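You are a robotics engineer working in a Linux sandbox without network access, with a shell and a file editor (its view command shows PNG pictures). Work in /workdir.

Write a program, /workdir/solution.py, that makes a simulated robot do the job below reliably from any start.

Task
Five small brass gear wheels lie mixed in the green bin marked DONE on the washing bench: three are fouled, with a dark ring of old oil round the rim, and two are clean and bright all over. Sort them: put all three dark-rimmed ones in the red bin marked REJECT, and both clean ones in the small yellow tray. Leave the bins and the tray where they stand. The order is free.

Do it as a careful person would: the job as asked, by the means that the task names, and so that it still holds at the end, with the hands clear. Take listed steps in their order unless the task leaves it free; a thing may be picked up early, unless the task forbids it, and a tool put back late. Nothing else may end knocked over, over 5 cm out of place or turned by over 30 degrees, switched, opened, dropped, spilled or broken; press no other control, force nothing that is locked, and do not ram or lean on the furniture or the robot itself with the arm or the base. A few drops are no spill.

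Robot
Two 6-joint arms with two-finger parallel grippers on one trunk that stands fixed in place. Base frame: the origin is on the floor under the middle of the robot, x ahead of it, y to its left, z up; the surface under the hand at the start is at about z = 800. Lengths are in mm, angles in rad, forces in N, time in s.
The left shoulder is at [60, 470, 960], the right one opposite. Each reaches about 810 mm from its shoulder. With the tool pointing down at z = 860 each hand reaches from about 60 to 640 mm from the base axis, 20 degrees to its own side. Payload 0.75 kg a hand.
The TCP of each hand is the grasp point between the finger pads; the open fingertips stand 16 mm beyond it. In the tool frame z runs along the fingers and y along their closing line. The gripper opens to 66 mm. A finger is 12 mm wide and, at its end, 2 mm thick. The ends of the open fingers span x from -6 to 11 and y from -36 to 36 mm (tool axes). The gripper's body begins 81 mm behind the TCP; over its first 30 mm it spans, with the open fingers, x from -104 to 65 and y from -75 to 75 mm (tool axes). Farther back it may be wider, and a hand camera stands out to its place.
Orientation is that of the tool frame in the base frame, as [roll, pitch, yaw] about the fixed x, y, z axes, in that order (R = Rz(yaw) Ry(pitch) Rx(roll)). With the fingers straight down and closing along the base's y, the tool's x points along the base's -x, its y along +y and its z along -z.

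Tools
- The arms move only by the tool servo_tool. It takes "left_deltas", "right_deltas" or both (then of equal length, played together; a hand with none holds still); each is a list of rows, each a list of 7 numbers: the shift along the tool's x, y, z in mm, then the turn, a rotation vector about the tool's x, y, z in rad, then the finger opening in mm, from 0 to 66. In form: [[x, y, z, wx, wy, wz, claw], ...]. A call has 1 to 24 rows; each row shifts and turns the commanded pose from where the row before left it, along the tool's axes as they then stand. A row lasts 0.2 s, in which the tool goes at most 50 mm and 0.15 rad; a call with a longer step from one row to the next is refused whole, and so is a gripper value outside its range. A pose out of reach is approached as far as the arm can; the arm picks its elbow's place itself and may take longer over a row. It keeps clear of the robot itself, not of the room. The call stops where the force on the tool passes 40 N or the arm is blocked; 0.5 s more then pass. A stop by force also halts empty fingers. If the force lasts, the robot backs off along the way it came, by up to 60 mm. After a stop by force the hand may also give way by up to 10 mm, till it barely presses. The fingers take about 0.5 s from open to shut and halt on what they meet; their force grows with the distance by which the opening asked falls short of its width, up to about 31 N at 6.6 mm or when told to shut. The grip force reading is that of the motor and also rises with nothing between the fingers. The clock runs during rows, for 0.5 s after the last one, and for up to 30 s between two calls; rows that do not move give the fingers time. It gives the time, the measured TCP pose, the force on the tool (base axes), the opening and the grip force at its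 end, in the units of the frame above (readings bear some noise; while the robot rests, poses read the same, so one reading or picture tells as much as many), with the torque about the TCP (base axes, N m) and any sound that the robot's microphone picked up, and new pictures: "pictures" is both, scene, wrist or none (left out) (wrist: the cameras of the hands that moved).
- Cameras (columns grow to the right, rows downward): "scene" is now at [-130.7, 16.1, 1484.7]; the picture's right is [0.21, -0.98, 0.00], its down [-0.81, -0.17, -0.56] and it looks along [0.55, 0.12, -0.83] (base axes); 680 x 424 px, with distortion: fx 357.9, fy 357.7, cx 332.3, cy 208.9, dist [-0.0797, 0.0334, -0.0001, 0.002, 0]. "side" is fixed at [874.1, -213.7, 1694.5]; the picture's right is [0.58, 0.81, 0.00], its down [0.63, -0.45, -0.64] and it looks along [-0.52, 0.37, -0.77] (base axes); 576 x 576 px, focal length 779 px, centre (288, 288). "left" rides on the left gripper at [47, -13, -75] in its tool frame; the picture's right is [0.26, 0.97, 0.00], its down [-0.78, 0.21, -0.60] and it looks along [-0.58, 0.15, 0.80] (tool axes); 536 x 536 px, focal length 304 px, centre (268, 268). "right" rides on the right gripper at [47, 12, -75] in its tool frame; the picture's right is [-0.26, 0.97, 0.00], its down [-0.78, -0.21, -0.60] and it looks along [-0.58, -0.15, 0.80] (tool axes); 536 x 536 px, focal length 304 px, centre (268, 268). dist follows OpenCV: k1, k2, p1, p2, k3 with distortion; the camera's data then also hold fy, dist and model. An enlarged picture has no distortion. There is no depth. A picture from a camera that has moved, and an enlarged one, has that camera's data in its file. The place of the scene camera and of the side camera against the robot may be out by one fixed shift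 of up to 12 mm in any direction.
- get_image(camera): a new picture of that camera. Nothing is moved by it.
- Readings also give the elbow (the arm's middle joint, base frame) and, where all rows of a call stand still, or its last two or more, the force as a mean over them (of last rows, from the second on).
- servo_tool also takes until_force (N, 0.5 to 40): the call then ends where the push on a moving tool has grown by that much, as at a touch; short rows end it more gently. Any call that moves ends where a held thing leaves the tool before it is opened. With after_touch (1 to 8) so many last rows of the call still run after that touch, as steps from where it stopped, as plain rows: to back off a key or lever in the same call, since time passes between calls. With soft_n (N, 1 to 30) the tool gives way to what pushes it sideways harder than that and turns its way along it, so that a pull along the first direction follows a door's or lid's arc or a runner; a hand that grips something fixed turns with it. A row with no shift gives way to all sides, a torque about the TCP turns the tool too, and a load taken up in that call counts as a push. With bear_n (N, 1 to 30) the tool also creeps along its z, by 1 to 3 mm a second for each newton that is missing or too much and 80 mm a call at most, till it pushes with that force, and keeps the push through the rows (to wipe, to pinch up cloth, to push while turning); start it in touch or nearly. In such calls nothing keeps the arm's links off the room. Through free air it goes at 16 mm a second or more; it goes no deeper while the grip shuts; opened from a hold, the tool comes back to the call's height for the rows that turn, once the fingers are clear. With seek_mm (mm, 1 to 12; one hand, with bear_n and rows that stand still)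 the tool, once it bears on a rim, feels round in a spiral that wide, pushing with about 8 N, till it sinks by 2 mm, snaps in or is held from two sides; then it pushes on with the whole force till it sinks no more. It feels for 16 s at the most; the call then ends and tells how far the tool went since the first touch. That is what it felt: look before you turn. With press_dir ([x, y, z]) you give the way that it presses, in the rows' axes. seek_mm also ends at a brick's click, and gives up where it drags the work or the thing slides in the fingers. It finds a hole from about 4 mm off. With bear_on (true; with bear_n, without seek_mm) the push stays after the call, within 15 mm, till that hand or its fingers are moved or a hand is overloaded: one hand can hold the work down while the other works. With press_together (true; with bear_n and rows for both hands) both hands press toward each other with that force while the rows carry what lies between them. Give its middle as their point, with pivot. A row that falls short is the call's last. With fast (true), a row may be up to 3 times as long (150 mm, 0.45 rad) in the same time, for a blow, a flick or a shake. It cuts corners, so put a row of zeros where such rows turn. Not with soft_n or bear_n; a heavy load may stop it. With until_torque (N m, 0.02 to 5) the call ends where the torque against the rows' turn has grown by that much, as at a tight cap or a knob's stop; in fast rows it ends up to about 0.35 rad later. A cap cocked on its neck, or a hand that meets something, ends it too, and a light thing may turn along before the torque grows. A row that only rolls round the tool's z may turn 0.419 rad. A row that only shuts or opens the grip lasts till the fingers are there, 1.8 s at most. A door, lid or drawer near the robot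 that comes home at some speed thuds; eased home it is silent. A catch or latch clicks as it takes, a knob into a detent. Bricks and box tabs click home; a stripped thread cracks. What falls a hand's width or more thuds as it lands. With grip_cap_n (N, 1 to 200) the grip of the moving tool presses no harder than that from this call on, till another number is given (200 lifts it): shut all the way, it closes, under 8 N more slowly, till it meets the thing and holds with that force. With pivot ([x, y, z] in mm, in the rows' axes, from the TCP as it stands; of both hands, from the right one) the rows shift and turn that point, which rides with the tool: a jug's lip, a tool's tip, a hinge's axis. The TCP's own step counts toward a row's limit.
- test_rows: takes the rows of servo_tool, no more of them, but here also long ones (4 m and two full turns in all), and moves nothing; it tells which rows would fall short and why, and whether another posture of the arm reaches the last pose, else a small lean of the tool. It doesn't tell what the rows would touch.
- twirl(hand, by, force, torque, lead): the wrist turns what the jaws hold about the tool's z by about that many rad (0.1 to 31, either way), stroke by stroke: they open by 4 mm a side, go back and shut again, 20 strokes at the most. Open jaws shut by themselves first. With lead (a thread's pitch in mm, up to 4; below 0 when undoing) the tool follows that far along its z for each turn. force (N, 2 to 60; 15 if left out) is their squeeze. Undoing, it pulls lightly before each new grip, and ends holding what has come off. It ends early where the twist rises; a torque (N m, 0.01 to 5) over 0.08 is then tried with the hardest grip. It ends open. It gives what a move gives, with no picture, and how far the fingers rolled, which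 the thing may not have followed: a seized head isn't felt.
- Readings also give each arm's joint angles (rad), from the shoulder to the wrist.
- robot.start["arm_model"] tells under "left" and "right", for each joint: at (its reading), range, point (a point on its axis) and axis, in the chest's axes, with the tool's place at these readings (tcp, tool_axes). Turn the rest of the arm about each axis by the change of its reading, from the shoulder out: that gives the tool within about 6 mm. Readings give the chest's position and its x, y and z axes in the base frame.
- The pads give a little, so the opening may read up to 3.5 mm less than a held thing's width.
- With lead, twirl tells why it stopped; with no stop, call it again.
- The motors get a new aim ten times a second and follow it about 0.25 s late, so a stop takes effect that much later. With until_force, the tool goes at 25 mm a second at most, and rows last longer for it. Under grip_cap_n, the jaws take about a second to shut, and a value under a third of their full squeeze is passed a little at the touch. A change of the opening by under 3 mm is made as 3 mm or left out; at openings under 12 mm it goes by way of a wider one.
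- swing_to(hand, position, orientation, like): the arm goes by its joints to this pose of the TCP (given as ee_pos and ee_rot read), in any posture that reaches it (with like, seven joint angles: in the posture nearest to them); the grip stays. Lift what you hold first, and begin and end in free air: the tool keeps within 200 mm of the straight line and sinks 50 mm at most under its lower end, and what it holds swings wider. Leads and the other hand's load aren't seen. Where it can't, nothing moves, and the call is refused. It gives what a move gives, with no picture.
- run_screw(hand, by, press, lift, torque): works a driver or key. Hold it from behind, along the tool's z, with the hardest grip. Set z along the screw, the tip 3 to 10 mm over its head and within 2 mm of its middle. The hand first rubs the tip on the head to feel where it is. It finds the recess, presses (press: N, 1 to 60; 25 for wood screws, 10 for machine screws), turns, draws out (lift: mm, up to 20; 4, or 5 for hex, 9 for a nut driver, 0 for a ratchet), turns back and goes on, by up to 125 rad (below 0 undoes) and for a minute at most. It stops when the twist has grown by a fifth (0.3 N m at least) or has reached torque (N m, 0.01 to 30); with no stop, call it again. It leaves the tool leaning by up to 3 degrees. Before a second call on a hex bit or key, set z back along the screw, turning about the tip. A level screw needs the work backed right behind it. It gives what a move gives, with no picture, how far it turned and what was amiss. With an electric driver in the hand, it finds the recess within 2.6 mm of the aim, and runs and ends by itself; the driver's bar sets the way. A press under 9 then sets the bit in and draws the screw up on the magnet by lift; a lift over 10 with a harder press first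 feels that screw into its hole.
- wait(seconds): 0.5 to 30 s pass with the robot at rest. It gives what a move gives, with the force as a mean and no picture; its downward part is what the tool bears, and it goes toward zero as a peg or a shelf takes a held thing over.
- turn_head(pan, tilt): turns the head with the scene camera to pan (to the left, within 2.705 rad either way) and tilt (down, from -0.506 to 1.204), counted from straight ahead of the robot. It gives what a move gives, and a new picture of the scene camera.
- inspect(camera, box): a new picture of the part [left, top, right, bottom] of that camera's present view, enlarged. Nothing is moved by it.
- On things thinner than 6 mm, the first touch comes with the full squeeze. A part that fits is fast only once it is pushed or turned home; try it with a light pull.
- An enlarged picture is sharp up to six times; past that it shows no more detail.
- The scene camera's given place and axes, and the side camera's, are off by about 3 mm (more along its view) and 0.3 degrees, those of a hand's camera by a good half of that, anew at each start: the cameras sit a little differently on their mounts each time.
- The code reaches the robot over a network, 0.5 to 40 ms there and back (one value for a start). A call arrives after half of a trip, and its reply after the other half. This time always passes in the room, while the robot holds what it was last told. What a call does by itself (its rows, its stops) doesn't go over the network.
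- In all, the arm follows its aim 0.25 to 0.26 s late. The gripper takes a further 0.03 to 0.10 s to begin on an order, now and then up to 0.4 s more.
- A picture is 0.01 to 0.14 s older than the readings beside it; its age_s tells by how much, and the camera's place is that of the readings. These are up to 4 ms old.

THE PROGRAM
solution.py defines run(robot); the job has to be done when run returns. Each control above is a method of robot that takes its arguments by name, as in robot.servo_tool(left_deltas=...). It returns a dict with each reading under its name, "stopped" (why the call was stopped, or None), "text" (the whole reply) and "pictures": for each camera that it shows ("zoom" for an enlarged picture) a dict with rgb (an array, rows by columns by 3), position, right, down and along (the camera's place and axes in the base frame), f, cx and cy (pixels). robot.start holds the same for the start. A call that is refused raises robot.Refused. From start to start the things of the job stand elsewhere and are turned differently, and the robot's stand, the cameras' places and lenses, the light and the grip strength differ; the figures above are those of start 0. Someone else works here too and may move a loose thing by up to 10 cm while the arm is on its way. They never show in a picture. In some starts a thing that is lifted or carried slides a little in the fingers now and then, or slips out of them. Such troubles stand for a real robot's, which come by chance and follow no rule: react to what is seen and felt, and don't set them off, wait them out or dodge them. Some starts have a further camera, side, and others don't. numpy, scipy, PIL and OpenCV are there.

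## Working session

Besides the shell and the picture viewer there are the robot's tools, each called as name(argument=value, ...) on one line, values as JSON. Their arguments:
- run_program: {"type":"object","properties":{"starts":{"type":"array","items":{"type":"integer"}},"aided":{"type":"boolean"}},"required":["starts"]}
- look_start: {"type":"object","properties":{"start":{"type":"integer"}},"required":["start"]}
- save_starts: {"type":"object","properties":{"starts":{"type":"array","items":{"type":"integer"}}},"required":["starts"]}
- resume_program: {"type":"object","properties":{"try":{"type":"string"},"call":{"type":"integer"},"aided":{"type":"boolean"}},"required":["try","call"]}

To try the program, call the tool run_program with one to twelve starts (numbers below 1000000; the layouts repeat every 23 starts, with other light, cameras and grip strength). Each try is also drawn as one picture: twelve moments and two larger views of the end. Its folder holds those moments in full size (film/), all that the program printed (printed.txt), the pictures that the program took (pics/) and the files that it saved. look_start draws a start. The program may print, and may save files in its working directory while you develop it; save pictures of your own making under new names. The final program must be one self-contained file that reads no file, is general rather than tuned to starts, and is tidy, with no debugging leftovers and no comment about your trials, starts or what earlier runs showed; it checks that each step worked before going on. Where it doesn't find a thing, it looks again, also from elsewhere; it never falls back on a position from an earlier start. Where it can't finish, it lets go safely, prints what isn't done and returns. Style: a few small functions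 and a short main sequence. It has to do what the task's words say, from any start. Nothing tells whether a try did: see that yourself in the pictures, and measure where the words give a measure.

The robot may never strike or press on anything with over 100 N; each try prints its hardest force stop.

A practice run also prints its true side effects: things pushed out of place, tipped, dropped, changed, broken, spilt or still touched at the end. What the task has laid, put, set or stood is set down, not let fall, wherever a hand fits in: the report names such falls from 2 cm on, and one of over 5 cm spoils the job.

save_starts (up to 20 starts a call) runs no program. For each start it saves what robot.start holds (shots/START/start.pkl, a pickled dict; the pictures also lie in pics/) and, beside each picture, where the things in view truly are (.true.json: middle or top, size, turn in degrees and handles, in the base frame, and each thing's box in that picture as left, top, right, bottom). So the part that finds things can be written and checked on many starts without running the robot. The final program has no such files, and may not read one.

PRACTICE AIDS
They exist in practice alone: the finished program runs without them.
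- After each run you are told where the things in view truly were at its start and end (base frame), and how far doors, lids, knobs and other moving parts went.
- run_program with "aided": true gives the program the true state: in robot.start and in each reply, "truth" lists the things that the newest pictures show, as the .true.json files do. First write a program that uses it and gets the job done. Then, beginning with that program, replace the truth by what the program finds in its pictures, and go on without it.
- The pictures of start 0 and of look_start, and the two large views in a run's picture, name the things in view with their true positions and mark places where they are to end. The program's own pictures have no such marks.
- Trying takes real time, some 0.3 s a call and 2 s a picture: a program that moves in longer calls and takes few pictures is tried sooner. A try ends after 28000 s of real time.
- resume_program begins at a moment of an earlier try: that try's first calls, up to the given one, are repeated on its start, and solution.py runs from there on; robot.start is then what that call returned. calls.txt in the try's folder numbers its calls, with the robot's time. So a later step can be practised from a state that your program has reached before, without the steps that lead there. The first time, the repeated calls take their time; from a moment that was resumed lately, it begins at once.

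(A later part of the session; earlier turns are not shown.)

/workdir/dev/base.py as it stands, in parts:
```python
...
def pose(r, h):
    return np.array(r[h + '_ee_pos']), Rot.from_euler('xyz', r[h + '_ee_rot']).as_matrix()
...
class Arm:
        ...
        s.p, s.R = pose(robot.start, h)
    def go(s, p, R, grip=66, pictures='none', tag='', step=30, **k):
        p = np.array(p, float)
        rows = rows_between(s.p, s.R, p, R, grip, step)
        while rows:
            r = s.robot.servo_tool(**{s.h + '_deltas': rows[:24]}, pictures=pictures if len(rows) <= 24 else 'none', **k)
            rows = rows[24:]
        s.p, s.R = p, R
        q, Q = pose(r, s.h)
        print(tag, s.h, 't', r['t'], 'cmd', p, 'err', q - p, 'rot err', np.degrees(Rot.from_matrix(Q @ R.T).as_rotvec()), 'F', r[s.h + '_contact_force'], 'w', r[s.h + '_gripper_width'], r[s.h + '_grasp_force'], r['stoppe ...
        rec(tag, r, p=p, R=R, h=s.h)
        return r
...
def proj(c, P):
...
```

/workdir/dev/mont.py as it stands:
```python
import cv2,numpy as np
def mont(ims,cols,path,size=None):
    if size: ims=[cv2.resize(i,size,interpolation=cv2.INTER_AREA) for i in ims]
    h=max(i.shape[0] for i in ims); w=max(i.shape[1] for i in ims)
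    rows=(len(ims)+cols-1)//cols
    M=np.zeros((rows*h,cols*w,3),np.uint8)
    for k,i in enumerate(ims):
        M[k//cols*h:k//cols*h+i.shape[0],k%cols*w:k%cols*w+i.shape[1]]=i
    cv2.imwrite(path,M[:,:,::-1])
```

run_program(starts=[0,1,4,8], aided=true)

```text
start 0: the program ran to its end; ended at 45 s after 31 calls; force stops 0; side effects: none; picture: runs/004_start0/film.png
truly, at the start (base frame, mm): oily pinion middle [455.0, 131.0, 812.0], turned 90.0 degrees; inspection reject bin top [452.0, 396.0, 804.0], turned 132.0 degrees; oily pinion middle [405.0, 161.0, 812.0], turned 90.0 degrees; oily pinion middle [505.0, 101.0, 812.0], turned 90.0 degrees; brass pinion middle [405.0, 101.0, 812.0], turned 90.0 degrees; first kit tray top [411.0, -170.0, 803.0], turned -11.0 degrees; brass pinion middle [505.0, 161.0, 812.0], turned 90.0 degrees; kit tray middle [411.0, -170.0, 820.0], turned -13.0 degrees; parts bin middle [455.0, 131.0, 845.0], turned -90.0 degrees; parts bin middle [452.0, 396.0, 835.0], turned 132.0 degrees; ultrasonic cleaner power switch middle [686.0, 80.0, 957.0], turned to 0.0 degrees (shut 0.0, open 90.0); wash button middle [692.0, 195.0, 962.0], slid to -0.0 (shut 0.0, open 4.0)
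truly, at the end (base frame, mm): oily pinion middle [455.0, 131.0, 812.0], turned 90.0 degrees; inspection reject bin top [452.0, 396.0, 804.0], turned 132.0 degrees; oily pinion middle [405.0, 161.0, 812.0], turned 90.0 degrees; oily pinion middle [505.0, 101.0, 812.0], turned 90.0 degrees; brass pinion middle [405.0, 101.0, 812.0], turned 90.0 degrees; first kit tray top [411.0, -170.0, 803.0], turned -11.0 degrees; brass pinion middle [505.0, 161.0, 812.0], turned 90.0 degrees; parts bin middle [455.0, 131.0, 845.0], turned -90.0 degrees; ultrasonic cleaner power switch middle [686.0, 80.0, 957.0], turned to 0.0 degrees (shut 0.0, open 90.0); wash time dial middle [686.0, 140.0, 882.0], turned to 0.0 degrees (shut 0.0, open 60.0); washing bench first drawer middle [498.0, 120.0, 676.0], slid to 0.0 (shut 0.0, open 331.0); kit tray middle [411.0, -170.0, 820.0], turned -13.0 degrees; parts bin middle [452.0, 396.0, 835.0], turned 132.0 degrees; drying heat dial middle [636.0, -555.0, 1025.0], turned to 0.0 degrees (shut 0.0, open 120.0); drying cabinet door middle [628.0, -311.0, 1000.0], turned to 0.0 degrees (shut 0.0, open 110.0); cleaner lid middle [738.0, 390.0, 953.0], turned to -0.0 degrees (shut 0.0, open 100.0)
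truly, parts that move: ultrasonic cleaner power switch turns from 0 (shut) to 90 (open) degrees: 0 at the start, 0 to 0 on the way, 0 at the end; wash button slides from 0 (shut) to 4 (open) mm: -0 at the start, -0 to -0 on the way, -0 at the end; drying heat dial turns from 0 (shut) to 120 (open) degrees: 0 at the start, 0 to 0 on the way, 0 at the end; drying cabinet door turns from 0 (shut) to 110 (open) degrees: 0 at the start, 0 to 0 on the way, 0 at the end; wash time dial turns from 0 (shut) to 60 (open) degrees: 0 at the start, 0 to 0 on the way, 0 at the end; washing bench first drawer slides from 0 (shut) to 331 (open) mm: 0 at the start, 0 to 0 on the way, 0 at the end; cleaner lid turns from 0 (shut) to 100 (open) degrees: -0 at the start, -0 to -0 on the way, -0 at the end
 [0.5 0.3 3.3] rot err [-0.1 -0.4 -0.1] F [-2.5, 2.8, 5.7] w 65.9 0.1 None
shape left t 14.5 cmd [ 330.  150. 1030.] err [0.4 0.2 3.2] rot err [-0.1 -0.4 -0.1] F [-1.3, 3.2, 1.6] w 36.0 0.0 None
shape left t 15.3 cmd [ 330.  150. 1030.] err [0.4 0.2 3.2] rot err [-0.1 -0.4 -0.1] F [-1.2, 2.0, 2.7] w 36.0 0.0 None
shape left t 18.8 cmd [ 330.  150. 1050.] err [0.3 1.5 2.2] rot err [-0.5 -0.5 -0.1] F [-9.8, 12.9, -7.1] w 65.9 0.1 None
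lift left t 19.8 cmd [330. 150. 990.] err [0.1 0.  6.9] rot err [-0.5 -0.7 -0.1] F [1.8, 0.2, 5.1] w 52.0 0.0 None
view left t 21.1 cmd [429.5 131.  982. ] err [-1.7  0.8  0.4] rot err [-0.2 -0.5 -0.1] F [-14.7, 13.3, -4.7] w 52.0 0.1 None
view left t 22.2 cmd [438.5 131.  922. ] err [1.5 0.7 5.5] rot err [-0.4 -0.6 -0. ] F [0.8, -3.0, 5.8] w 52.0 0.0 None
view left t 23.1 cmd [446. 131. 872.] err [ 1.  -0.5  6.3] rot err [-0.3 -0.6 -0.1] F [0.7, -2.9, 4.9] w 52.0 0.1 None
lift left t 24.5 cmd [446. 131. 990.] err [ -0.2   0.5 -20.7] rot err [ 1.3  1.3 -0.1] F [2.5, -2.2, -6.6] w 52.0 0.1 None
view left t 26.8 cmd [379.5 101.  982. ] err [  2.6   0.8 -13.1] rot err [ 1.4  1.2 -0.1] F [13.3, -14.2, 1.6] w 52.0 0.1 None
view left t 27.9 cmd [388.5 101.  922. ] err [ 0.3 -0.5  6.5] rot err [-0.3 -0.3 -0.1] F [0.4, -2.0, 6.2] w 52.0 0.1 None
view left t 28.9 cmd [396. 101. 872.] err [1.8 0.6 6.6] rot err [-0.2 -0.4 -0.1] F [0.5, -2.2, 5.6] w 52.0 0.1 None
lift left t 30.2 cmd [396. 101. 990.] err [  1.9  -0.2 -18.8] rot err [ 1.6  1.2 -0. ] F [1.1, -2.7, -7.5] w 52.0 0.1 None
view left t 34.4 cmd [479.5 161.  982. ] err [  0.4  -1.3 -14.7] rot err [1.2 1.4 0.1] F [14.1, -11.3, 1.6] w 52.0 0.0 None
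view left t 35.5 cmd [488.5 161.  922. ] err [-0.5 -0.8  7.4] rot err [-0.2 -0.4 -0.1] F [0.0, -2.2, 6.8] w 52.0 0.0 None
view left t 36.4 cmd [496. 161. 872.] err [ 0.  -1.5  7.8] rot err [-0.2 -0.4 -0.1] F [1.6, -2.2, 5.7] w 52.0 0.1 None
lift left t 37.8 cmd [496. 161. 990.] err [ -0.2   0.3 -18.5] rot err [ 1.2  1.6 -0. ] F [0.6, -1.2, -7.1] w 52.0 0.0 None
view left t 41.1 cmd [479.5 101.  982. ] err [0.  2.6 1.5] rot err [-0.2 -0.2  0.4] F [-15.9, 14.0, -6.3] w 52.0 0.1 None
view left t 42.2 cmd [488.5 101.  922. ] err [ 1.  -2.5  5.8] rot err [-0.1 -0.3 -0.1] F [1.0, -2.8, 4.7] w 52.0 0.1 None
view left t 43.2 cmd [496. 101. 872.] err [ 1.8 -1.8  7.4] rot err [-0.1 -0.3 -0.1] F [1.7, -2.5, 5.7] w 52.0 0.1 None
lift left t 44.5 cmd [496. 101. 990.] err [  1.9   0.1 -24.1] rot err [ 1.6  1.7 -0. ] F [0.8, -2.1, -8.5] w 52.0 0.0 None

start 1: the program ran to its end; ended at 30 s after 18 calls; force stops 0; side effects: none; picture: runs/004_start1/film.png
truly, at the start (base frame, mm): oily pinion middle [455.0, -88.0, 812.0], turned 90.0 degrees; inspection reject bin top [373.0, 166.0, 804.0], turned -14.0 degrees; oily pinion middle [405.0, -58.0, 812.0], turned 90.0 degrees; oily pinion middle [505.0, -118.0, 812.0], turned 90.0 degrees; brass pinion middle [405.0, -118.0, 812.0], turned 90.0 degrees; first kit tray top [504.0, -319.0, 803.0], turned 106.0 degrees; brass pinion middle [505.0, -58.0, 812.0], turned 90.0 degrees; parts bin middle [373.0, 166.0, 835.0], turned -14.0 degrees; parts bin middle [455.0, -88.0, 845.0], turned -90.0 degrees; drying cabinet door middle [628.0, -311.0, 1000.0], turned to 0.0 degrees (shut 0.0, open 110.0); kit tray middle [504.0, -319.0, 820.0], turned 105.0 degrees; ultrasonic cleaner power switch middle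 [686.0, 80.0, 957.0], turned to 0.0 degrees (shut 0.0, open 90.0); washing bench first drawer middle [498.0, 120.0, 676.0], slid to 0.0 (shut 0.0, open 331.0); wash button middle [692.0, 195.0, 962.0], slid to -0.0 (shut 0.0, open 4.0); wash time dial middle [686.0, 140.0, 882.0], turned to 0.0 degrees (shut 0.0, open 60.0)
truly, at the end (base frame, mm): oily pinion middle [455.0, -88.0, 812.0], turned 90.0 degrees; inspection reject bin top [373.0, 166.0, 804.0], turned -14.0 degrees; oily pinion middle [405.0, -58.0, 812.0], turned 90.0 degrees; oily pinion middle [505.0, -118.0, 812.0], turned 90.0 degrees; brass pinion middle [405.0, -118.0, 812.0], turned 90.0 degrees; first kit tray top [504.0, -319.0, 803.0], turned 106.0 degrees; brass pinion middle [505.0, -58.0, 812.0], turned 90.0 degrees; parts bin middle [455.0, -88.0, 845.0], turned -90.0 degrees; drying cabinet door middle [628.0, -311.0, 1000.0], turned to 0.0 degrees (shut 0.0, open 110.0); kit tray middle [504.0, -319.0, 820.0], turned 105.0 degrees; ultrasonic cleaner power switch middle [686.0, 80.0, 957.0], turned to 0.0 degrees (shut 0.0, open 90.0); wash time dial middle [686.0, 140.0, 882.0], turned to 0.0 degrees (shut 0.0, open 60.0); parts bin middle [373.0, 166.0, 835.0], turned -14.0 degrees; wash button middle [692.0, 195.0, 962.0], slid to -0.0 (shut 0.0, open 4.0); washing bench first drawer middle [498.0, 120.0, 676.0], slid to 0.0 (shut 0.0, open 331.0)
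truly, parts that move: drying cabinet door turns from 0 (shut) to 110 (open) degrees: 0 at the start, 0 to 0 on the way, 0 at the end; ultrasonic cleaner power switch turns from 0 (shut) to 90 (open) degrees: 0 at the start, 0 to 0 on the way, 0 at the end; washing bench first drawer slides from 0 (shut) to 331 (open) mm: 0 at the start, 0 to 0 on the way, 0 at the end; wash button slides from 0 (shut) to 4 (open) mm: -0 at the start, -0 to -0 on the way, -0 at the end; wash time dial turns from 0 (shut) to 60 (open) degrees: 0 at the start, 0 to 0 on the way, 0 at the end
park left t 3.4 cmd [ 300.  450. 1100.] err [ 2.9  0.2 -4.6] rot err [-0.9  0.3 -0.1] F [12.0, -0.8, 4.8] w 66.0 0.2 None
lift right t 4.9 cmd [ 303.1 -183.4  990. ] err [0.3 1.3 5. ] rot err [ 0.3 -0.2  0.1] F [4.5, 6.1, 6.0] w 52.1 0.1 None
view right t 6.6 cmd [429.5 -88.  982. ] err [-2.6 -0.2  1.7] rot err [-0.1  0.1  0.1] F [-19.8, -18.9, -8.4] w 52.1 0.0 None
view right t 7.8 cmd [438.5 -88.  922. ] err [0.1 2.1 7.6] rot err [ 0.4 -0.3  0.1] F [4.0, 5.3, 7.1] w 52.1 0.1 None
view right t 8.7 cmd [446. -88. 872.] err [0.  2.8 7. ] rot err [ 0.3 -0.3  0.2] F [3.3, 5.1, 5.2] w 52.1 0.0 None
lift right t 10.0 cmd [446. -88. 990.] err [ -0.1   0.6 -10.2] rot err [-0.9  0.9  0.1] F [-13.1, -13.0, -8.2] w 52.1 0.0 None
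view right t 12.3 cmd [ 379.5 -118.   982. ] err [  2.6   0.7 -11. ] rot err [-0.8  1.1  0.2] F [15.2, 15.6, 1.6] w 52.1 0.0 None
view right t 13.5 cmd [ 388.5 -118.   922. ] err [1.4 1.3 7.9] rot err [ 0.7 -0.6  0.1] F [1.7, 3.1, 7.1] w 52.1 0.0 None
view right t 14.4 cmd [ 396. -118.  872.] err [1.7 2.6 7.8] rot err [ 0.7 -0.6  0.2] F [3.0, 3.4, 6.4] w 52.1 0.0 None
lift right t 15.8 cmd [ 396. -118.  990.] err [ -0.5  -1.  -18.3] rot err [-1.3  1.3  0.1] F [-0.7, -1.0, -7.6] w 52.1 0.1 None
view right t 19.9 cmd [479.5 -58.  982. ] err [-2.2 -0.1  1.5] rot err [ 0.   0.  -0.5] F [-18.8, -18.0, -7.7] w 52.1 0.0 None
view right t 21.0 cmd [488.5 -58.  922. ] err [-0.9  1.6  7.6] rot err [ 0.4 -0.5 -0.2] F [4.0, 3.5, 6.6] w 52.1 0.1 None
view right t 21.9 cmd [496. -58. 872.] err [-0.1  1.5  8.4] rot err [ 0.4 -0.5 -0.2] F [3.0, 4.8, 5.6] w 52.1 0.1 None
lift right t 23.3 cmd [496. -58. 990.] err [ -1.   -1.  -25.7] rot err [-1.6  1.6 -0.3] F [-3.6, -1.9, -9.3] w 52.1 0.1 None
view right t 26.6 cmd [ 479.5 -118.   982. ] err [  0.3   2.4 -16.8] rot err [-0.7  1.5 -0.2] F [19.1, 18.3, 2.3] w 52.1 0.1 None
view right t 27.7 cmd [ 488.5 -118.   922. ] err [-0.8  1.8  7.5] rot err [ 0.4 -0.3 -0.2] F [3.4, 3.9, 6.6] w 52.1 0.0 None
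view right t 28.7 cmd [ 496. -118.  872.] err [0.  2.1 8.1] rot err [ 0.3 -0.4 -0.2] F [3.3, 4.2, 5.8] w 52.1 0.0 None
lift right t 30.0 cmd [ 496. -118.  990.] err [ -2.1  -0.4 -23.8] rot err [-1.5  2.1 -0.4] F [-1.8, -1.3, -8.3] w 52.1 0.1 None

start 4: the program ran to its end; ended at 30 s after 18 calls; force stops 0; side effects: none; picture: runs/004_start4/film.png
truly, at the start (base frame, mm): oily pinion middle [455.0, -163.0, 812.0], turned 90.0 degrees; inspection reject bin top [406.0, 41.0, 804.0], turned 92.0 degrees; oily pinion middle [405.0, -133.0, 812.0], turned 90.0 degrees; oily pinion middle [505.0, -193.0, 812.0], turned 90.0 degrees; brass pinion middle [405.0, -193.0, 812.0], turned 90.0 degrees; first kit tray top [436.0, -356.0, 803.0], turned 101.0 degrees; brass pinion middle [505.0, -133.0, 812.0], turned 90.0 degrees; parts bin middle [406.0, 41.0, 835.0], turned 92.0 degrees; drying cabinet door middle [628.0, -261.0, 1000.0], turned to 0.0 degrees (shut 0.0, open 110.0); drying heat dial middle [636.0, -505.0, 1025.0], turned to 0.0 degrees (shut 0.0, open 120.0); kit tray middle [436.0, -356.0, 820.0], turned 100.0 degrees; parts bin middle [455.0, -163.0, 845.0], turned -90.0 degrees; ultrasonic cleaner power switch middle [686.0, 130.0, 957.0], turned to 0.0 degrees (shut 0.0, open 90.0)
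truly, at the end (base frame, mm): oily pinion middle [455.0, -163.0, 812.0], turned 90.0 degrees; inspection reject bin top [406.0, 41.0, 804.0], turned 92.0 degrees; oily pinion middle [405.0, -133.0, 812.0], turned 90.0 degrees; oily pinion middle [505.0, -193.0, 812.0], turned 90.0 degrees; brass pinion middle [405.0, -193.0, 812.0], turned 90.0 degrees; first kit tray top [436.0, -356.0, 803.0], turned 101.0 degrees; brass pinion middle [505.0, -133.0, 812.0], turned 90.0 degrees; parts bin middle [455.0, -163.0, 845.0], turned -90.0 degrees; drying cabinet door middle [628.0, -261.0, 1000.0], turned to 0.0 degrees (shut 0.0, open 110.0); kit tray middle [436.0, -356.0, 820.0], turned 100.0 degrees; parts bin middle [406.0, 41.0, 835.0], turned 92.0 degrees; drying heat dial middle [636.0, -505.0, 1025.0], turned to 0.0 degrees (shut 0.0, open 120.0); ultrasonic cleaner power switch middle [686.0, 130.0, 957.0], turned to 0.0 degrees (shut 0.0, open 90.0); wash time dial middle [686.0, 190.0, 882.0], turned to 0.0 degrees (shut 0.0, open 60.0); drying cabinet power switch middle [636.0, -615.0, 1025.0], turned to 0.0 degrees (shut 0.0, open 90.0)
truly, parts that move: drying cabinet door turns from 0 (shut) to 110 (open) degrees: 0 at the start, 0 to 0 on the way, 0 at the end; drying heat dial turns from 0 (shut) to 120 (open) degrees: 0 at the start, 0 to 0 on the way, 0 at the end; ultrasonic cleaner power switch turns from 0 (shut) to 90 (open) degrees: 0 at the start, 0 to 0 on the way, 0 at the end; washing bench second drawer slides from 0 (shut) to 331 (open) mm: 0 at the start, 0 to 0 on the way, 0 at the end; wash time dial turns from 0 (shut) to 60 (open) degrees: 0 at the start, 0 to 0 on the way, 0 at the end; washing bench first drawer slides from 0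 (shut) to 331 (open) mm: 0 at the start, 0 to 0 on the way, 0 at the end; wash button slides from 0 (shut) to 4 (open) mm: -0 at the start, -0 to -0 on the way, -0 at the end; drying cabinet power switch turns from 0 (shut) to 90 (open) degrees: 0 at the start, 0 to 0 on the way, 0 at the end
park left t 3.6 cmd [ 300.  450. 1100.] err [ 3.7  2.8 -2.7] rot err [-0.8  0.8  0.2] F [8.0, -1.3, 0.9] w 66.0 0.1 None
lift right t 4.9 cmd [ 392.3 -374.4  990. ] err [-0.1  0.7  5.9] rot err [ 0.3 -0.8  0. ] F [1.1, -0.8, 5.2] w 52.0 0.1 None
view right t 7.0 cmd [ 429.5 -163.   982. ] err [ 0.4 -1.8 -0.1] rot err [-0.2 -0.   0.1] F [-14.4, -12.6, -5.2] w 52.0 0.1 None
view right t 8.2 cmd [ 438.5 -163.   922. ] err [0.3 1.8 6.7] rot err [ 0.1 -0.5  0.1] F [1.5, 1.7, 6.0] w 52.0 0.1 None
view right t 9.1 cmd [ 446. -163.  872.] err [0.3 1.4 6.3] rot err [ 0.1 -0.5 -0. ] F [1.7, 2.6, 5.4] w 52.0 0.1 None
lift right t 10.4 cmd [ 446. -163.  990.] err [  0.2  -1.  -19.5] rot err [-1.5  1.6 -0. ] F [0.3, 0.5, -7.3] w 52.0 0.0 None
view right t 12.8 cmd [ 379.5 -193.   982. ] err [ 1.3  1.1 -8.8] rot err [-1.3  1.  -0. ] F [12.7, 10.9, 1.3] w 52.0 0.0 None
view right t 13.9 cmd [ 388.5 -193.   922. ] err [1.  2.9 5.6] rot err [ 0.1 -0.5 -0.2] F [0.6, 2.0, 5.9] w 52.0 0.0 None
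view right t 14.8 cmd [ 396. -193.  872.] err [2.2 3.  3.8] rot err [ 0.  -0.7 -0.1] F [1.9, 2.2, 6.4] w 52.0 0.0 None
lift right t 16.1 cmd [ 396. -193.  990.] err [ -0.1  -0.6 -14.4] rot err [-1.5  1.  -0.2] F [-0.3, 0.7, -8.5] w 52.0 0.1 None
view right t 20.3 cmd [ 479.5 -133.   982. ] err [-4.4 -1.6  1.2] rot err [-0.7 -0.2  0. ] F [-15.2, -10.8, -3.4] w 52.0 0.0 None
view right t 21.4 cmd [ 488.5 -133.   922. ] err [1.2 1.2 7.2] rot err [-0.1 -0.7  0.2] F [1.9, 2.3, 6.3] w 52.0 0.0 None
view right t 22.3 cmd [ 496. -133.  872.] err [ 0.6 -0.1  6. ] rot err [-0.1 -0.5  0.2] F [1.7, 2.3, 5.9] w 52.0 0.1 None
lift right t 23.6 cmd [ 496. -133.  990.] err [ -1.5  -1.8 -22.4] rot err [-1.7  1.6  0.1] F [1.0, -0.5, -8.1] w 52.0 0.0 None
view right t 27.0 cmd [ 479.5 -193.   982. ] err [  1.2   1.8 -13.3] rot err [-0.9  1.2 -0.1] F [16.6, 11.8, 0.2] w 52.0 0.0 None
view right t 28.1 cmd [ 488.5 -193.   922. ] err [0.4 2.1 6.8] rot err [ 0.2 -0.6 -0.1] F [2.3, 1.8, 6.5] w 52.0 0.1 None
view right t 29.0 cmd [ 496. -193.  872.] err [0.9 2.7 8.7] rot err [ 0.1 -0.7 -0. ] F [1.8, 1.2, 4.8] w 52.0 0.1 None
lift right t 30.4 cmd [ 496. -193.  990.] err [ -1.8  -0.1 -19.8] rot err [-1.4  1.5 -0. ] F [-0.3, -0.1, -8.2] w 52.0 0.1 None

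start 8: the program ran to its end; ended at 31 s after 18 calls; force stops 0; side effects: none; picture: runs/004_start8/film.png
truly, at the start (base frame, mm): oily pinion middle [455.0, 116.0, 812.0], turned 90.0 degrees; inspection reject bin top [480.0, 379.0, 804.0], turned 6.0 degrees; oily pinion middle [405.0, 146.0, 812.0], turned 90.0 degrees; oily pinion middle [505.0, 86.0, 812.0], turned 90.0 degrees; brass pinion middle [405.0, 86.0, 812.0], turned 90.0 degrees; first kit tray top [368.0, -100.0, 803.0], turned 102.0 degrees; brass pinion middle [505.0, 146.0, 812.0], turned 90.0 degrees; kit tray middle [368.0, -100.0, 820.0], turned 100.0 degrees; parts bin middle [455.0, 116.0, 845.0], turned -90.0 degrees; parts bin middle [480.0, 379.0, 835.0], turned 6.0 degrees; wash button middle [692.0, 195.0, 962.0], slid to -0.0 (shut 0.0, open 4.0); drying cabinet door middle [628.0, -311.0, 1000.0], turned to 0.0 degrees (shut 0.0, open 110.0); ultrasonic cleaner power switch middle [686.0, 80.0, 957.0], turned to 0.0 degrees (shut 0.0, open 90.0)
truly, at the end (base frame, mm): oily pinion middle [455.0, 116.0, 812.0], turned 90.0 degrees; inspection reject bin top [480.0, 379.0, 804.0], turned 6.0 degrees; oily pinion middle [405.0, 146.0, 812.0], turned 90.0 degrees; oily pinion middle [505.0, 86.0, 812.0], turned 90.0 degrees; brass pinion middle [405.0, 86.0, 812.0], turned 90.0 degrees; first kit tray top [368.0, -100.0, 803.0], turned 102.0 degrees; brass pinion middle [534.0, 139.0, 812.0], turned 89.0 degrees; parts bin middle [455.0, 116.0, 845.0], turned -90.0 degrees; kit tray middle [368.0, -100.0, 820.0], turned 100.0 degrees; washing bench first drawer middle [498.0, 120.0, 676.0], slid to 0.0 (shut 0.0, open 331.0); parts bin middle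 [480.0, 379.0, 835.0], turned 6.0 degrees; drying heat dial middle [637.0, -555.0, 1025.0], turned to 0.0 degrees (shut 0.0, open 120.0); drying cabinet door middle [628.0, -311.0, 1000.0], turned to 0.0 degrees (shut 0.0, open 110.0); cleaner lid middle [737.0, 390.0, 953.0], turned to -0.0 degrees (shut 0.0, open 100.0); drying cabinet power switch middle [636.0, -665.0, 1025.0], turned to 0.0 degrees (shut 0.0, open 90.0)
truly, parts that move: wash button slides from 0 (shut) to 4 (open) mm: -0 at the start, -0 to -0 on the way, -0 at the end; drying cabinet door turns from 0 (shut) to 110 (open) degrees: 0 at the start, 0 to 0 on the way, 0 at the end; ultrasonic cleaner power switch turns from 0 (shut) to 90 (open) degrees: 0 at the start, 0 to 0 on the way, 0 at the end; washing bench first drawer slides from 0 (shut) to 331 (open) mm: 0 at the start, 0 to 0 on the way, 0 at the end; wash time dial turns from 0 (shut) to 60 (open) degrees: 0 at the start, 0 to 0 on the way, 0 at the end; cleaner lid turns from 0 (shut) to 100 (open) degrees: -0 at the start, -0 to -0 on the way, -0 at the end; drying heat dial turns from 0 (shut) to 120 (open) degrees: 0 at the start, 0 to 0 on the way, 0 at the end; drying cabinet power switch turns from 0 (shut) to 90 (open) degrees: 0 at the start, 0 to 0 on the way, 0 at the end
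park right t 3.4 cmd [ 300. -450. 1100.] err [ 3.8  0.3 -4. ] rot err [ 0.8  0.6 -0.1] F [8.2, 1.2, 1.3] w 66.0 0.0 None
lift left t 4.9 cmd [314.1 276.3 990. ] err [ 0.7 -1.1  5.4] rot err [-0.6 -0.8 -0.1] F [1.7, -1.7, 7.1] w 52.0 0.1 None
view left t 6.9 cmd [429.5 116.  982. ] err [-0.3  2.2  1.2] rot err [-0.1  0.1  0. ] F [-16.5, 16.4, -6.8] w 52.0 0.1 None
view left t 8.1 cmd [438.5 116.  922. ] err [ 0.4 -2.9  6.3] rot err [-0.3 -0.2  0.1] F [3.5, -3.7, 6.6] w 52.0 0.1 None
view left t 9.0 cmd [446. 116. 872.] err [ 1.9 -2.2  8.7] rot err [-0.3 -0.2  0. ] F [4.1, -4.2, 5.8] w 52.0 0.0 None
lift left t 10.4 cmd [446. 116. 990.] err [  0.6   0.  -22.1] rot err [1.5 1.8 0.1] F [-2.2, 1.5, -8.9] w 52.0 0.1 None
view left t 12.7 cmd [379.5  86.  982. ] err [  1.6  -1.1 -13.5] rot err [ 1.2  1.3 -0.2] F [15.2, -17.3, 3.5] w 52.0 0.1 None
view left t 14.1 cmd [388.5  86.  922. ] err [ 0.2 -0.8  5.8] rot err [-0.5 -0.3 -0.2] F [2.9, -2.9, 6.5] w 52.0 0.1 None
view left t 15.0 cmd [396.  86. 872.] err [ 0.7 -1.3  7.5] rot err [-0.3 -0.5 -0.1] F [2.7, -3.6, 6.5] w 52.0 0.0 None
lift left t 16.4 cmd [396.  86. 990.] err [  0.2   0.8 -20.1] rot err [ 1.7  1.1 -0. ] F [-1.9, 1.1, -8.8] w 52.0 0.1 None
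view left t 20.5 cmd [479.5 146.  982. ] err [  0.8  -2.2 -13.9] rot err [1.1 1.3 0.2] F [18.7, -14.8, 2.7] w 52.0 0.0 None
view left t 21.7 cmd [488.5 146.  922. ] err [ 1.  -2.5  7.5] rot err [-0.2 -0.5 -0.3] F [2.2, -2.8, 6.9] w 52.0 0.1 None
view left t 22.6 cmd [496. 146. 872.] err [ 1.6 -3.4  6.9] rot err [-0.2 -0.4 -0.2] F [3.8, -3.4, 5.0] w 52.0 0.1 None
lift left t 24.0 cmd [496. 146. 990.] err [ -0.3   0.1 -20.5] rot err [ 1.3  1.6 -0.1] F [-1.6, 1.1, -8.9] w 52.0 0.0 None
view left t 27.3 cmd [479.5  86.  982. ] err [0.  1.  1.5] rot err [-0.2 -0.   0.1] F [-19.0, 18.7, -7.7] w 52.0 0.0 None
view left t 28.5 cmd [488.5  86.  922. ] err [ 0.2 -2.4  8.9] rot err [-0.4 -0.5 -0.3] F [3.7, -4.0, 6.2] w 52.0 0.1 None
view left t 29.4 cmd [496.  86. 872.] err [ 0.9 -0.7  8. ] rot err [-0.4 -0.6 -0.4] F [4.0, -4.4, 5.4] w 52.0 0.0 None
lift left t 30.9 cmd [496.  86. 990.] err [  0.7   0.6 -21.9] rot err [ 1.4  1.5 -0.3] F [-4.0, 2.6, -9.6] w 52.0 0.0 None
```

```bash
ls /workdir/runs
```

```text
003_start0
004_start0
004_start1
004_start4
004_start8
```

```bash
cd /workdir; python3 - <<'E'
import sys,pickle; sys.path.insert(0,'dev')
from mont import *
from base import proj
L=pickle.load(open('runs/004_start0/log.pkl','rb'))
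ims=[]
for k,e in enumerate([e for e in L if e['tag']=='zoom']):
    c=e['r']['pictures']['zoom']; p,R=e['pose']
    ax=R[:,1] if k<2 else R[:,0]
    zz,aa=np.meshgrid(np.arange(-230,40,1/3),np.arange(-120,100,1/3))
    P=p+zz[...,None]*R[:,2]+aa[...,None]*ax
    uv=proj(c,P).astype(np.float32)
    im=cv2.remap(c['rgb'],uv[...,0],uv[...,1],cv2.INTER_LINEAR)
    im=(255*(im/255.)**0.55).astype(np.uint8)
    for z in range(-220,40,20):
        im[::3,(z+230)*3]=(255,255,0) if z else (255,0,0); cv2.putText(im,str(z),((z+230)*3-12,12),0,.4,(255,255,255))
    for a in range(-120,100,20):
        im[(a+120)*3,::3]=(255,255,0) if a else (255,0,0); cv2.putText(im,str(a),(0,(a+120)*3+4),0,.4,(255,255,255))
    ims.append(im)
mont(ims,2,'pics/a.png')
E
```

```text
(no output)
```

View /workdir/pics/a.png

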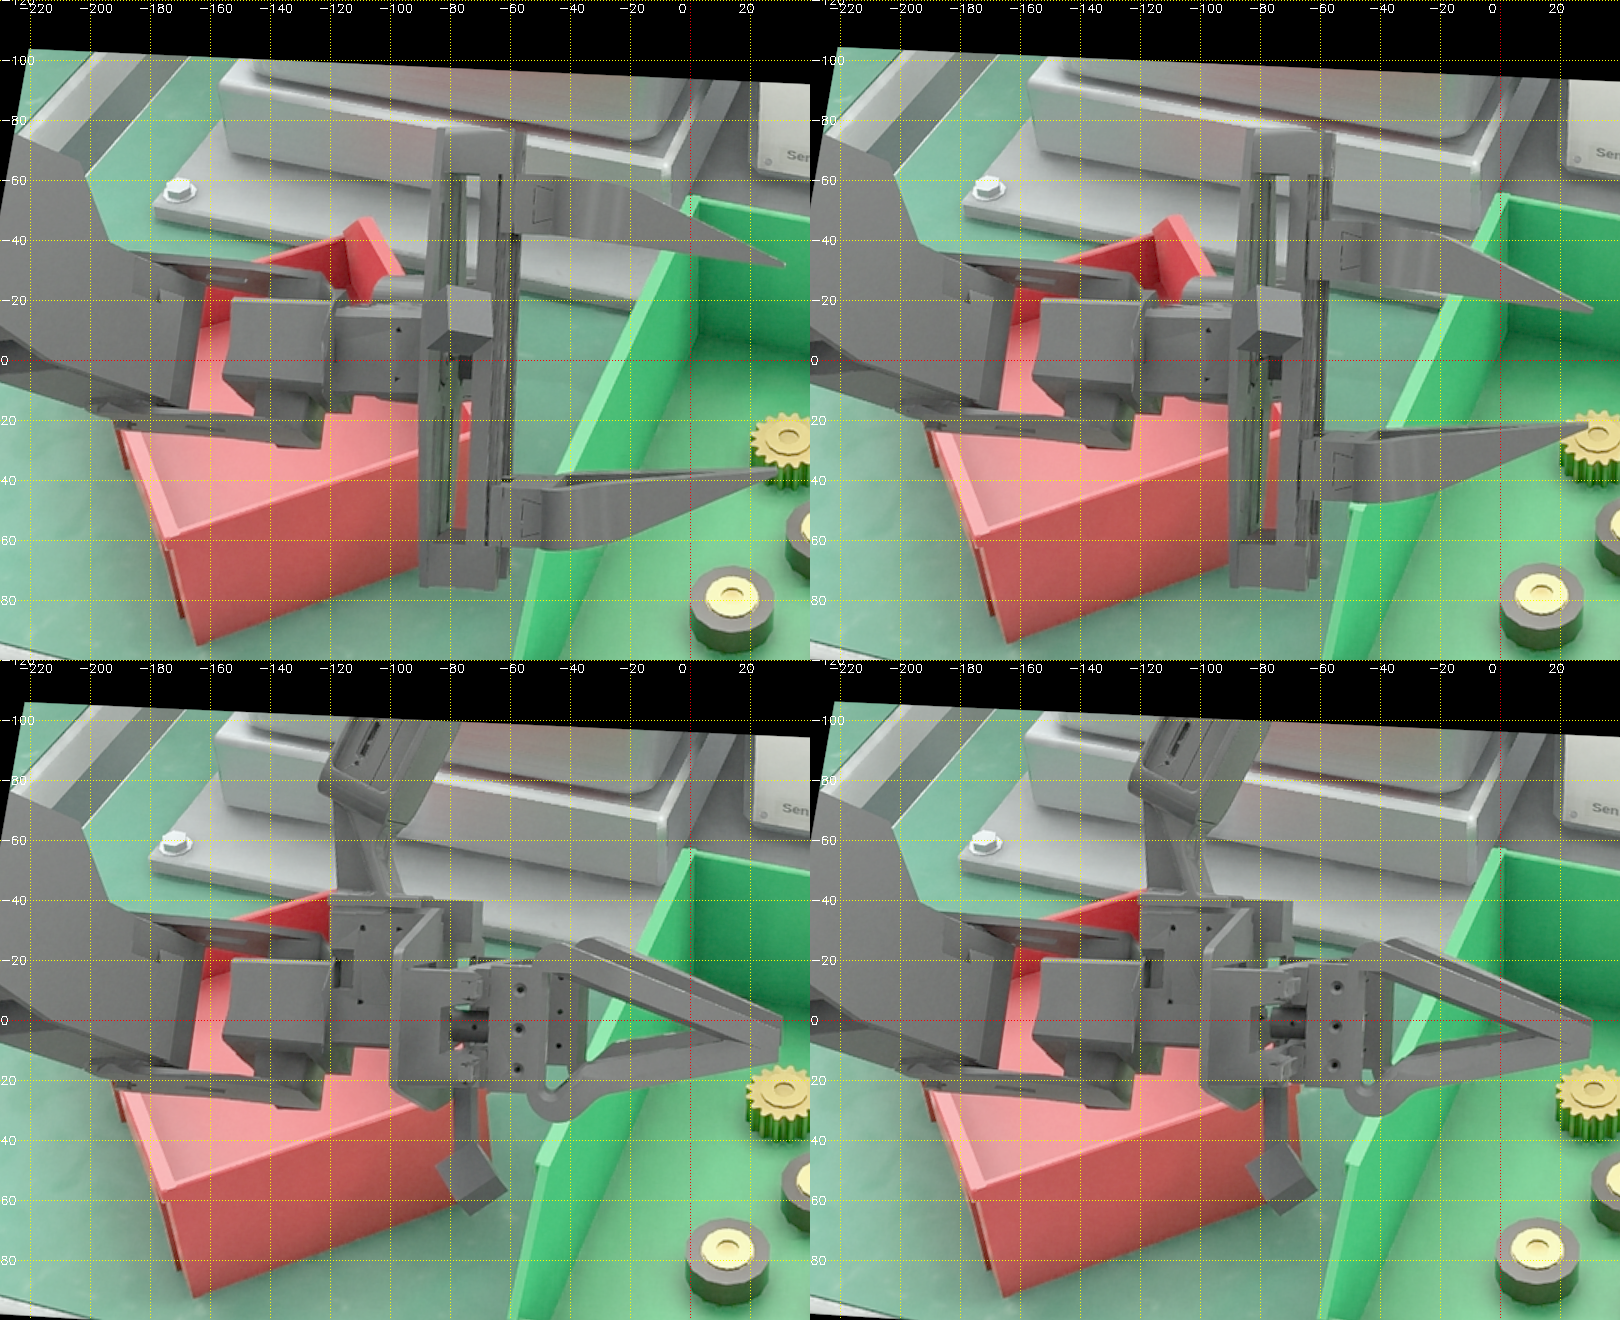

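```bash
cd /workdir; cat > dev/pnp.py <<'E'
import sys,pickle; sys.path.insert(0,'/workdir/dev')
import numpy as np, cv2
from scipy.spatial.transform import Rotation as Rot
from scipy.optimize import least_squares
from base import proj,pose
def rays(c,uv):
    return ((uv[:,0]-c['cx'])/c['f'])[:,None]*c['right']+((uv[:,1]-c['cy'])/c['f'])[:,None]*c['down']+c['along']
def blobs(c):
    im=c['rgb'].astype(np.float32)
    k=3; im=cv2.resize(im,None,fx=k,fy=k,interpolation=cv2.INTER_CUBIC)
    y=np.minimum(im[...,0],im[...,1])-im[...,2]
    m=((y>30)|(im.min(2)>215)&(y>8)).astype(np.uint8)
    out=[]
    for ct in cv2.findContours(m,cv2.RETR_EXTERNAL,cv2.CHAIN_APPROX_NONE)[0]:
        if cv2.contourArea(ct)<300*k*k: continue
        mm=np.zeros_like(m); cv2.drawContours(mm,[ct],0,1,-1)
        inn=cv2.erode(mm,np.ones((13,13)))>0; big=cv2.dilate(mm,np.ones((19,19)))>0; outr=big&~(cv2.dilate(mm,np.ones((11,11)))>0)
        if inn.sum()<10: continue
        th=(np.median(im[...,0][inn])+np.median(im[...,0][outr]))/2
        m2=((im[...,0]>th)&big).astype(np.uint8)
        ct=max(cv2.findContours(m2,cv2.RETR_EXTERNAL,cv2.CHAIN_APPROX_NONE)[0],key=cv2.contourArea)
        uv=(ct[:,0,:]+.5)/k
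        if uv.min()<2 or uv.max()>534: continue
        out.append(uv)
    return out
def onplane(o,d,z): return o[:2]+d[:,:2]*((z-o[2])/d[:,2])[:,None]
def stats(P):
    M=cv2.moments((P-P[0]).astype(np.float32)[:,None,:]*100)
    return np.array([M['m10'],M['m01']])/M['m00']/100+P[0],np.sqrt(M['m00']/np.pi)/100, np.array([M['mu20']-M['mu02'],2*M['mu11']])/(M['mu20']+M['mu02'])
def solve(c,tcp,gears,RH=10.5,RC=15.9):
    B=[]
    for uv in blobs(c):
        d=rays(c,uv)
        if d[:,2].max()>-.2: continue
        m,r,e=stats(onplane(c['position'],d,820))
        i=np.argmin([np.hypot(*(np.array(g[1:])-m)) for g in gears]); g=gears[i]
        if np.hypot(*(np.array(g[1:])-m))<30 and abs(r/(RH if g[0]=='o' else RC)-1)<.12 and np.hypot(*e)<.1: B.append((g,d))
    if len(B)<4: return None
    def res(x,full=False):
        D=Rot.from_rotvec(x[:3]).as_matrix(); o=tcp+x[3:]+D@(c['position']-tcp); out=[];rr=[]
        for g,d in B:
            m,r,e=stats(onplane(o,d@D.T,820 if g[0]=='o' else 819))
            out+=[*(m-g[1:]),*(e*3)]; rr.append((g[0],round(r,2)))
        return rr if full else np.array(out)
    s=least_squares(res,np.zeros(6),x_scale=[.01]*3+[1]*3,diff_step=None,jac=lambda x:np.stack([(res(x+h)-res(x-h))/2/h.sum() for h in np.diag([2e-3]*3+[.3]*3)],1))
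    return s.x,np.sqrt(np.mean(s.fun**2)),res(s.x,True)
if __name__=='__main__':
  np.set_printoptions(precision=1,suppress=True,linewidth=200)
  for run in sys.argv[1:]:
    L=pickle.load(open(f'runs/{run}/log.pkl','rb')); print(run)
    for e in L:
        h=e.get('h')
        if not h or h not in e['r'].get('pictures',{}): continue
        r=e['r']; c=r['pictures'][h]; p,R=pose(r,h)
        gears={(t['name'][0],*t['centre'][:2]) for t in r['truth'] if 'pinion' in t['name']}
        if len(gears)<4: continue
        s=solve(c,p,list(gears))
        if s is None: continue
        q=np.array(r[h+'_joint angles']); az=q[0]*(-1 if h=='left' else 1); A=Rot.from_euler('z',-az).as_matrix()
        print(p,'q7 %.1f'%q[6],'rot(rad,tan,z)',A@np.degrees(s[0][:3]),'pos',A@s[0][3:],'rms %.2f'%s[1],' '.join('%s%.1f'%x for x in sorted(s[2])))
E
python3 dev/pnp.py 003_start0 004_start0 004_start1 004_start4 004_start8
```

```text
003_start0
[ 419.5  132.  1052.9] q7 0.8 rot(rad,tan,z) [2.7 2.  1.7] pos [0.5 1.8 0.5] rms 0.04 b16.8 b17.1 o11.3 o11.4 o11.4
[421.8 129.6 990.7] q7 0.8 rot(rad,tan,z) [3.  1.9 1.1] pos [0.2 1.4 0.7] rms 0.02 b16.8 b17.1 o11.2 o11.2 o11.3
[421.1 130.1 952.4] q7 0.8 rot(rad,tan,z) [3.  1.9 0.8] pos [0.2 1.6 0.2] rms 0.04 b16.7 b17.1 o11.2 o11.3 o11.3
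[421.5 130.  924.4] q7 0.8 rot(rad,tan,z) [3.2 2.1 0.6] pos [ 0.8  1.2 -0.1] rms 0.04 b16.6 b17.0 o11.2 o11.2 o11.3
[421.1 130.2 897. ] q7 0.8 rot(rad,tan,z) [3.3 2.1 0.4] pos [ 0.6  1.6 -0.2] rms 0.04 b16.6 b17.1 o11.1 o11.3 o11.3
[421.1 130.3 896.4] q7 0.8 rot(rad,tan,z) [3.2 2.1 0.4] pos [ 0.6  1.3 -0.7] rms 0.04 b16.6 b17.0 o11.1 o11.2 o11.3
[421.  130.4 896.1] q7 0.8 rot(rad,tan,z) [3.3 2.1 0.4] pos [ 0.6  1.2 -0.8] rms 0.04 b16.6 b17.1 o11.1 o11.2 o11.3
[380.5 199.8 991.6] q7 -0.1 rot(rad,tan,z) [3.6 2.2 0.9] pos [0.4 0.1 0.3] rms 0.05 b17.1 o11.1 o11.2 o11.2
[380.6 200.3 991.9] q7 -0.9 rot(rad,tan,z) [2.  2.4 0.8] pos [-0.4  5.8  2.2] rms 0.05 b17.0 o11.1 o11.3 o11.4
004_start0
[427.8 131.8 982.4] q7 0.7 rot(rad,tan,z) [3.1 2.2 1. ] pos [1.  0.7 0. ] rms 0.03 b16.7 b17.0 o11.2 o11.4
[382.1 101.8 968.9] q7 1.9 rot(rad,tan,z) [3.2 1.8 0.7] pos [ 0.7  2.2 -2.7] rms 0.11 b16.6 o10.8 o11.2 o11.3
[479.5 103.6 983.5] q7 -1.9 rot(rad,tan,z) [1.4 1.  1.1] pos [-4.1  4.8 -1.1] rms 0.03 b16.7 o11.2 o11.3 o11.4
004_start1
[426.9 -88.2 983.7] q7 0.8 rot(rad,tan,z) [-1.2 -2.  -2.3] pos [ 0.3  5.2 -2.7] rms 0.04 b16.8 b17.1 o11.1 o11.3 o11.3
[438.6 -85.9 929.6] q7 0.8 rot(rad,tan,z) [-0.9 -2.  -2.2] pos [ 1.3  4.6 -2.1] rms 0.05 b16.8 b17.0 o11.0 o11.2 o11.3
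[446.  -85.2 879. ] q7 0.8 rot(rad,tan,z) [-0.7 -2.1 -2. ] pos [ 1.5  4.9 -2.2] rms 0.09 b16.7 b16.8 o11.0 o11.2 o11.2
[ 382.1 -117.3  971. ] q7 1.9 rot(rad,tan,z) [-0.2 -1.7 -1.8] pos [ 1.9  3.6 -1.3] rms 0.02 b16.8 b17.0 o11.3 o11.3
[ 389.9 -116.7  929.9] q7 1.9 rot(rad,tan,z) [-0.  -1.8 -1.8] pos [ 1.9  4.1 -1.1] rms 0.02 b16.8 b16.9 o11.3 o11.4
[ 479.8 -115.6  965.2] q7 -1.9 rot(rad,tan,z) [ 0.  -3.1 -2. ] pos [-1.6  4.4 -2.8] rms 0.03 b16.9 o11.2 o11.2 o11.3
[ 487.7 -116.2  929.5] q7 -1.9 rot(rad,tan,z) [ 0.4 -3.5 -1.7] pos [-2.2  4.  -2.9] rms 0.03 b16.9 o11.1 o11.2 o11.2
[ 496.  -115.9  880.1] q7 -1.9 rot(rad,tan,z) [ 0.4 -3.5 -1.7] pos [-1.4  4.8 -2.5] rms 0.03 b16.9 o11.0 o11.1 o11.2
004_start4
[ 429.9 -164.8  981.9] q7 0.7 rot(rad,tan,z) [-1.7  1.5  2.8] pos [-3.6 -6.  -0.3] rms 0.04 b16.7 o11.0 o11.1 o11.3
[ 438.8 -161.2  928.7] q7 0.7 rot(rad,tan,z) [-1.6  1.7  3.1] pos [-1.2 -3.1  2. ] rms 0.05 b16.7 o10.9 o11.2 o11.3
[ 446.3 -161.6  878.3] q7 0.7 rot(rad,tan,z) [-1.6  2.2  3.4] pos [-0.7 -2.5  1.7] rms 0.07 b16.7 o10.9 o11.1 o11.2
[ 389.5 -190.1  927.6] q7 1.8 rot(rad,tan,z) [-2.3  1.6  3.3] pos [-0.  -2.   1.3] rms 0.03 b16.7 b16.7 o11.2 o11.3
[ 480.7 -191.2  968.7] q7 -2.0 rot(rad,tan,z) [-2.   0.6  2.6] pos [-2.6 -4.4 -3.2] rms 0.03 b16.7 o11.0 o11.2 o11.2
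[ 488.9 -190.9  928.8] q7 -2.0 rot(rad,tan,z) [-2.   0.4  3.3] pos [-2.9 -3.7 -1. ] rms 0.03 b16.8 o11.0 o11.1 o11.2
004_start8
[429.2 118.2 983.2] q7 0.8 rot(rad,tan,z) [1.4 0.3 0.1] pos [ 1.2 -2.1 -0.7] rms 0.03 b16.6 b16.8 o11.1 o11.2 o11.2
[438.9 113.1 928.3] q7 0.8 rot(rad,tan,z) [1.6 0.4 0.1] pos [ 2.5 -2.2 -0.5] rms 0.04 b16.6 b16.8 o11.1 o11.2 o11.2
[447.9 113.8 880.7] q7 0.7 rot(rad,tan,z) [1.7 0.5 0.1] pos [ 1.9 -1.6 -0.6] rms 0.05 b16.8 o11.1 o11.1 o11.2
```

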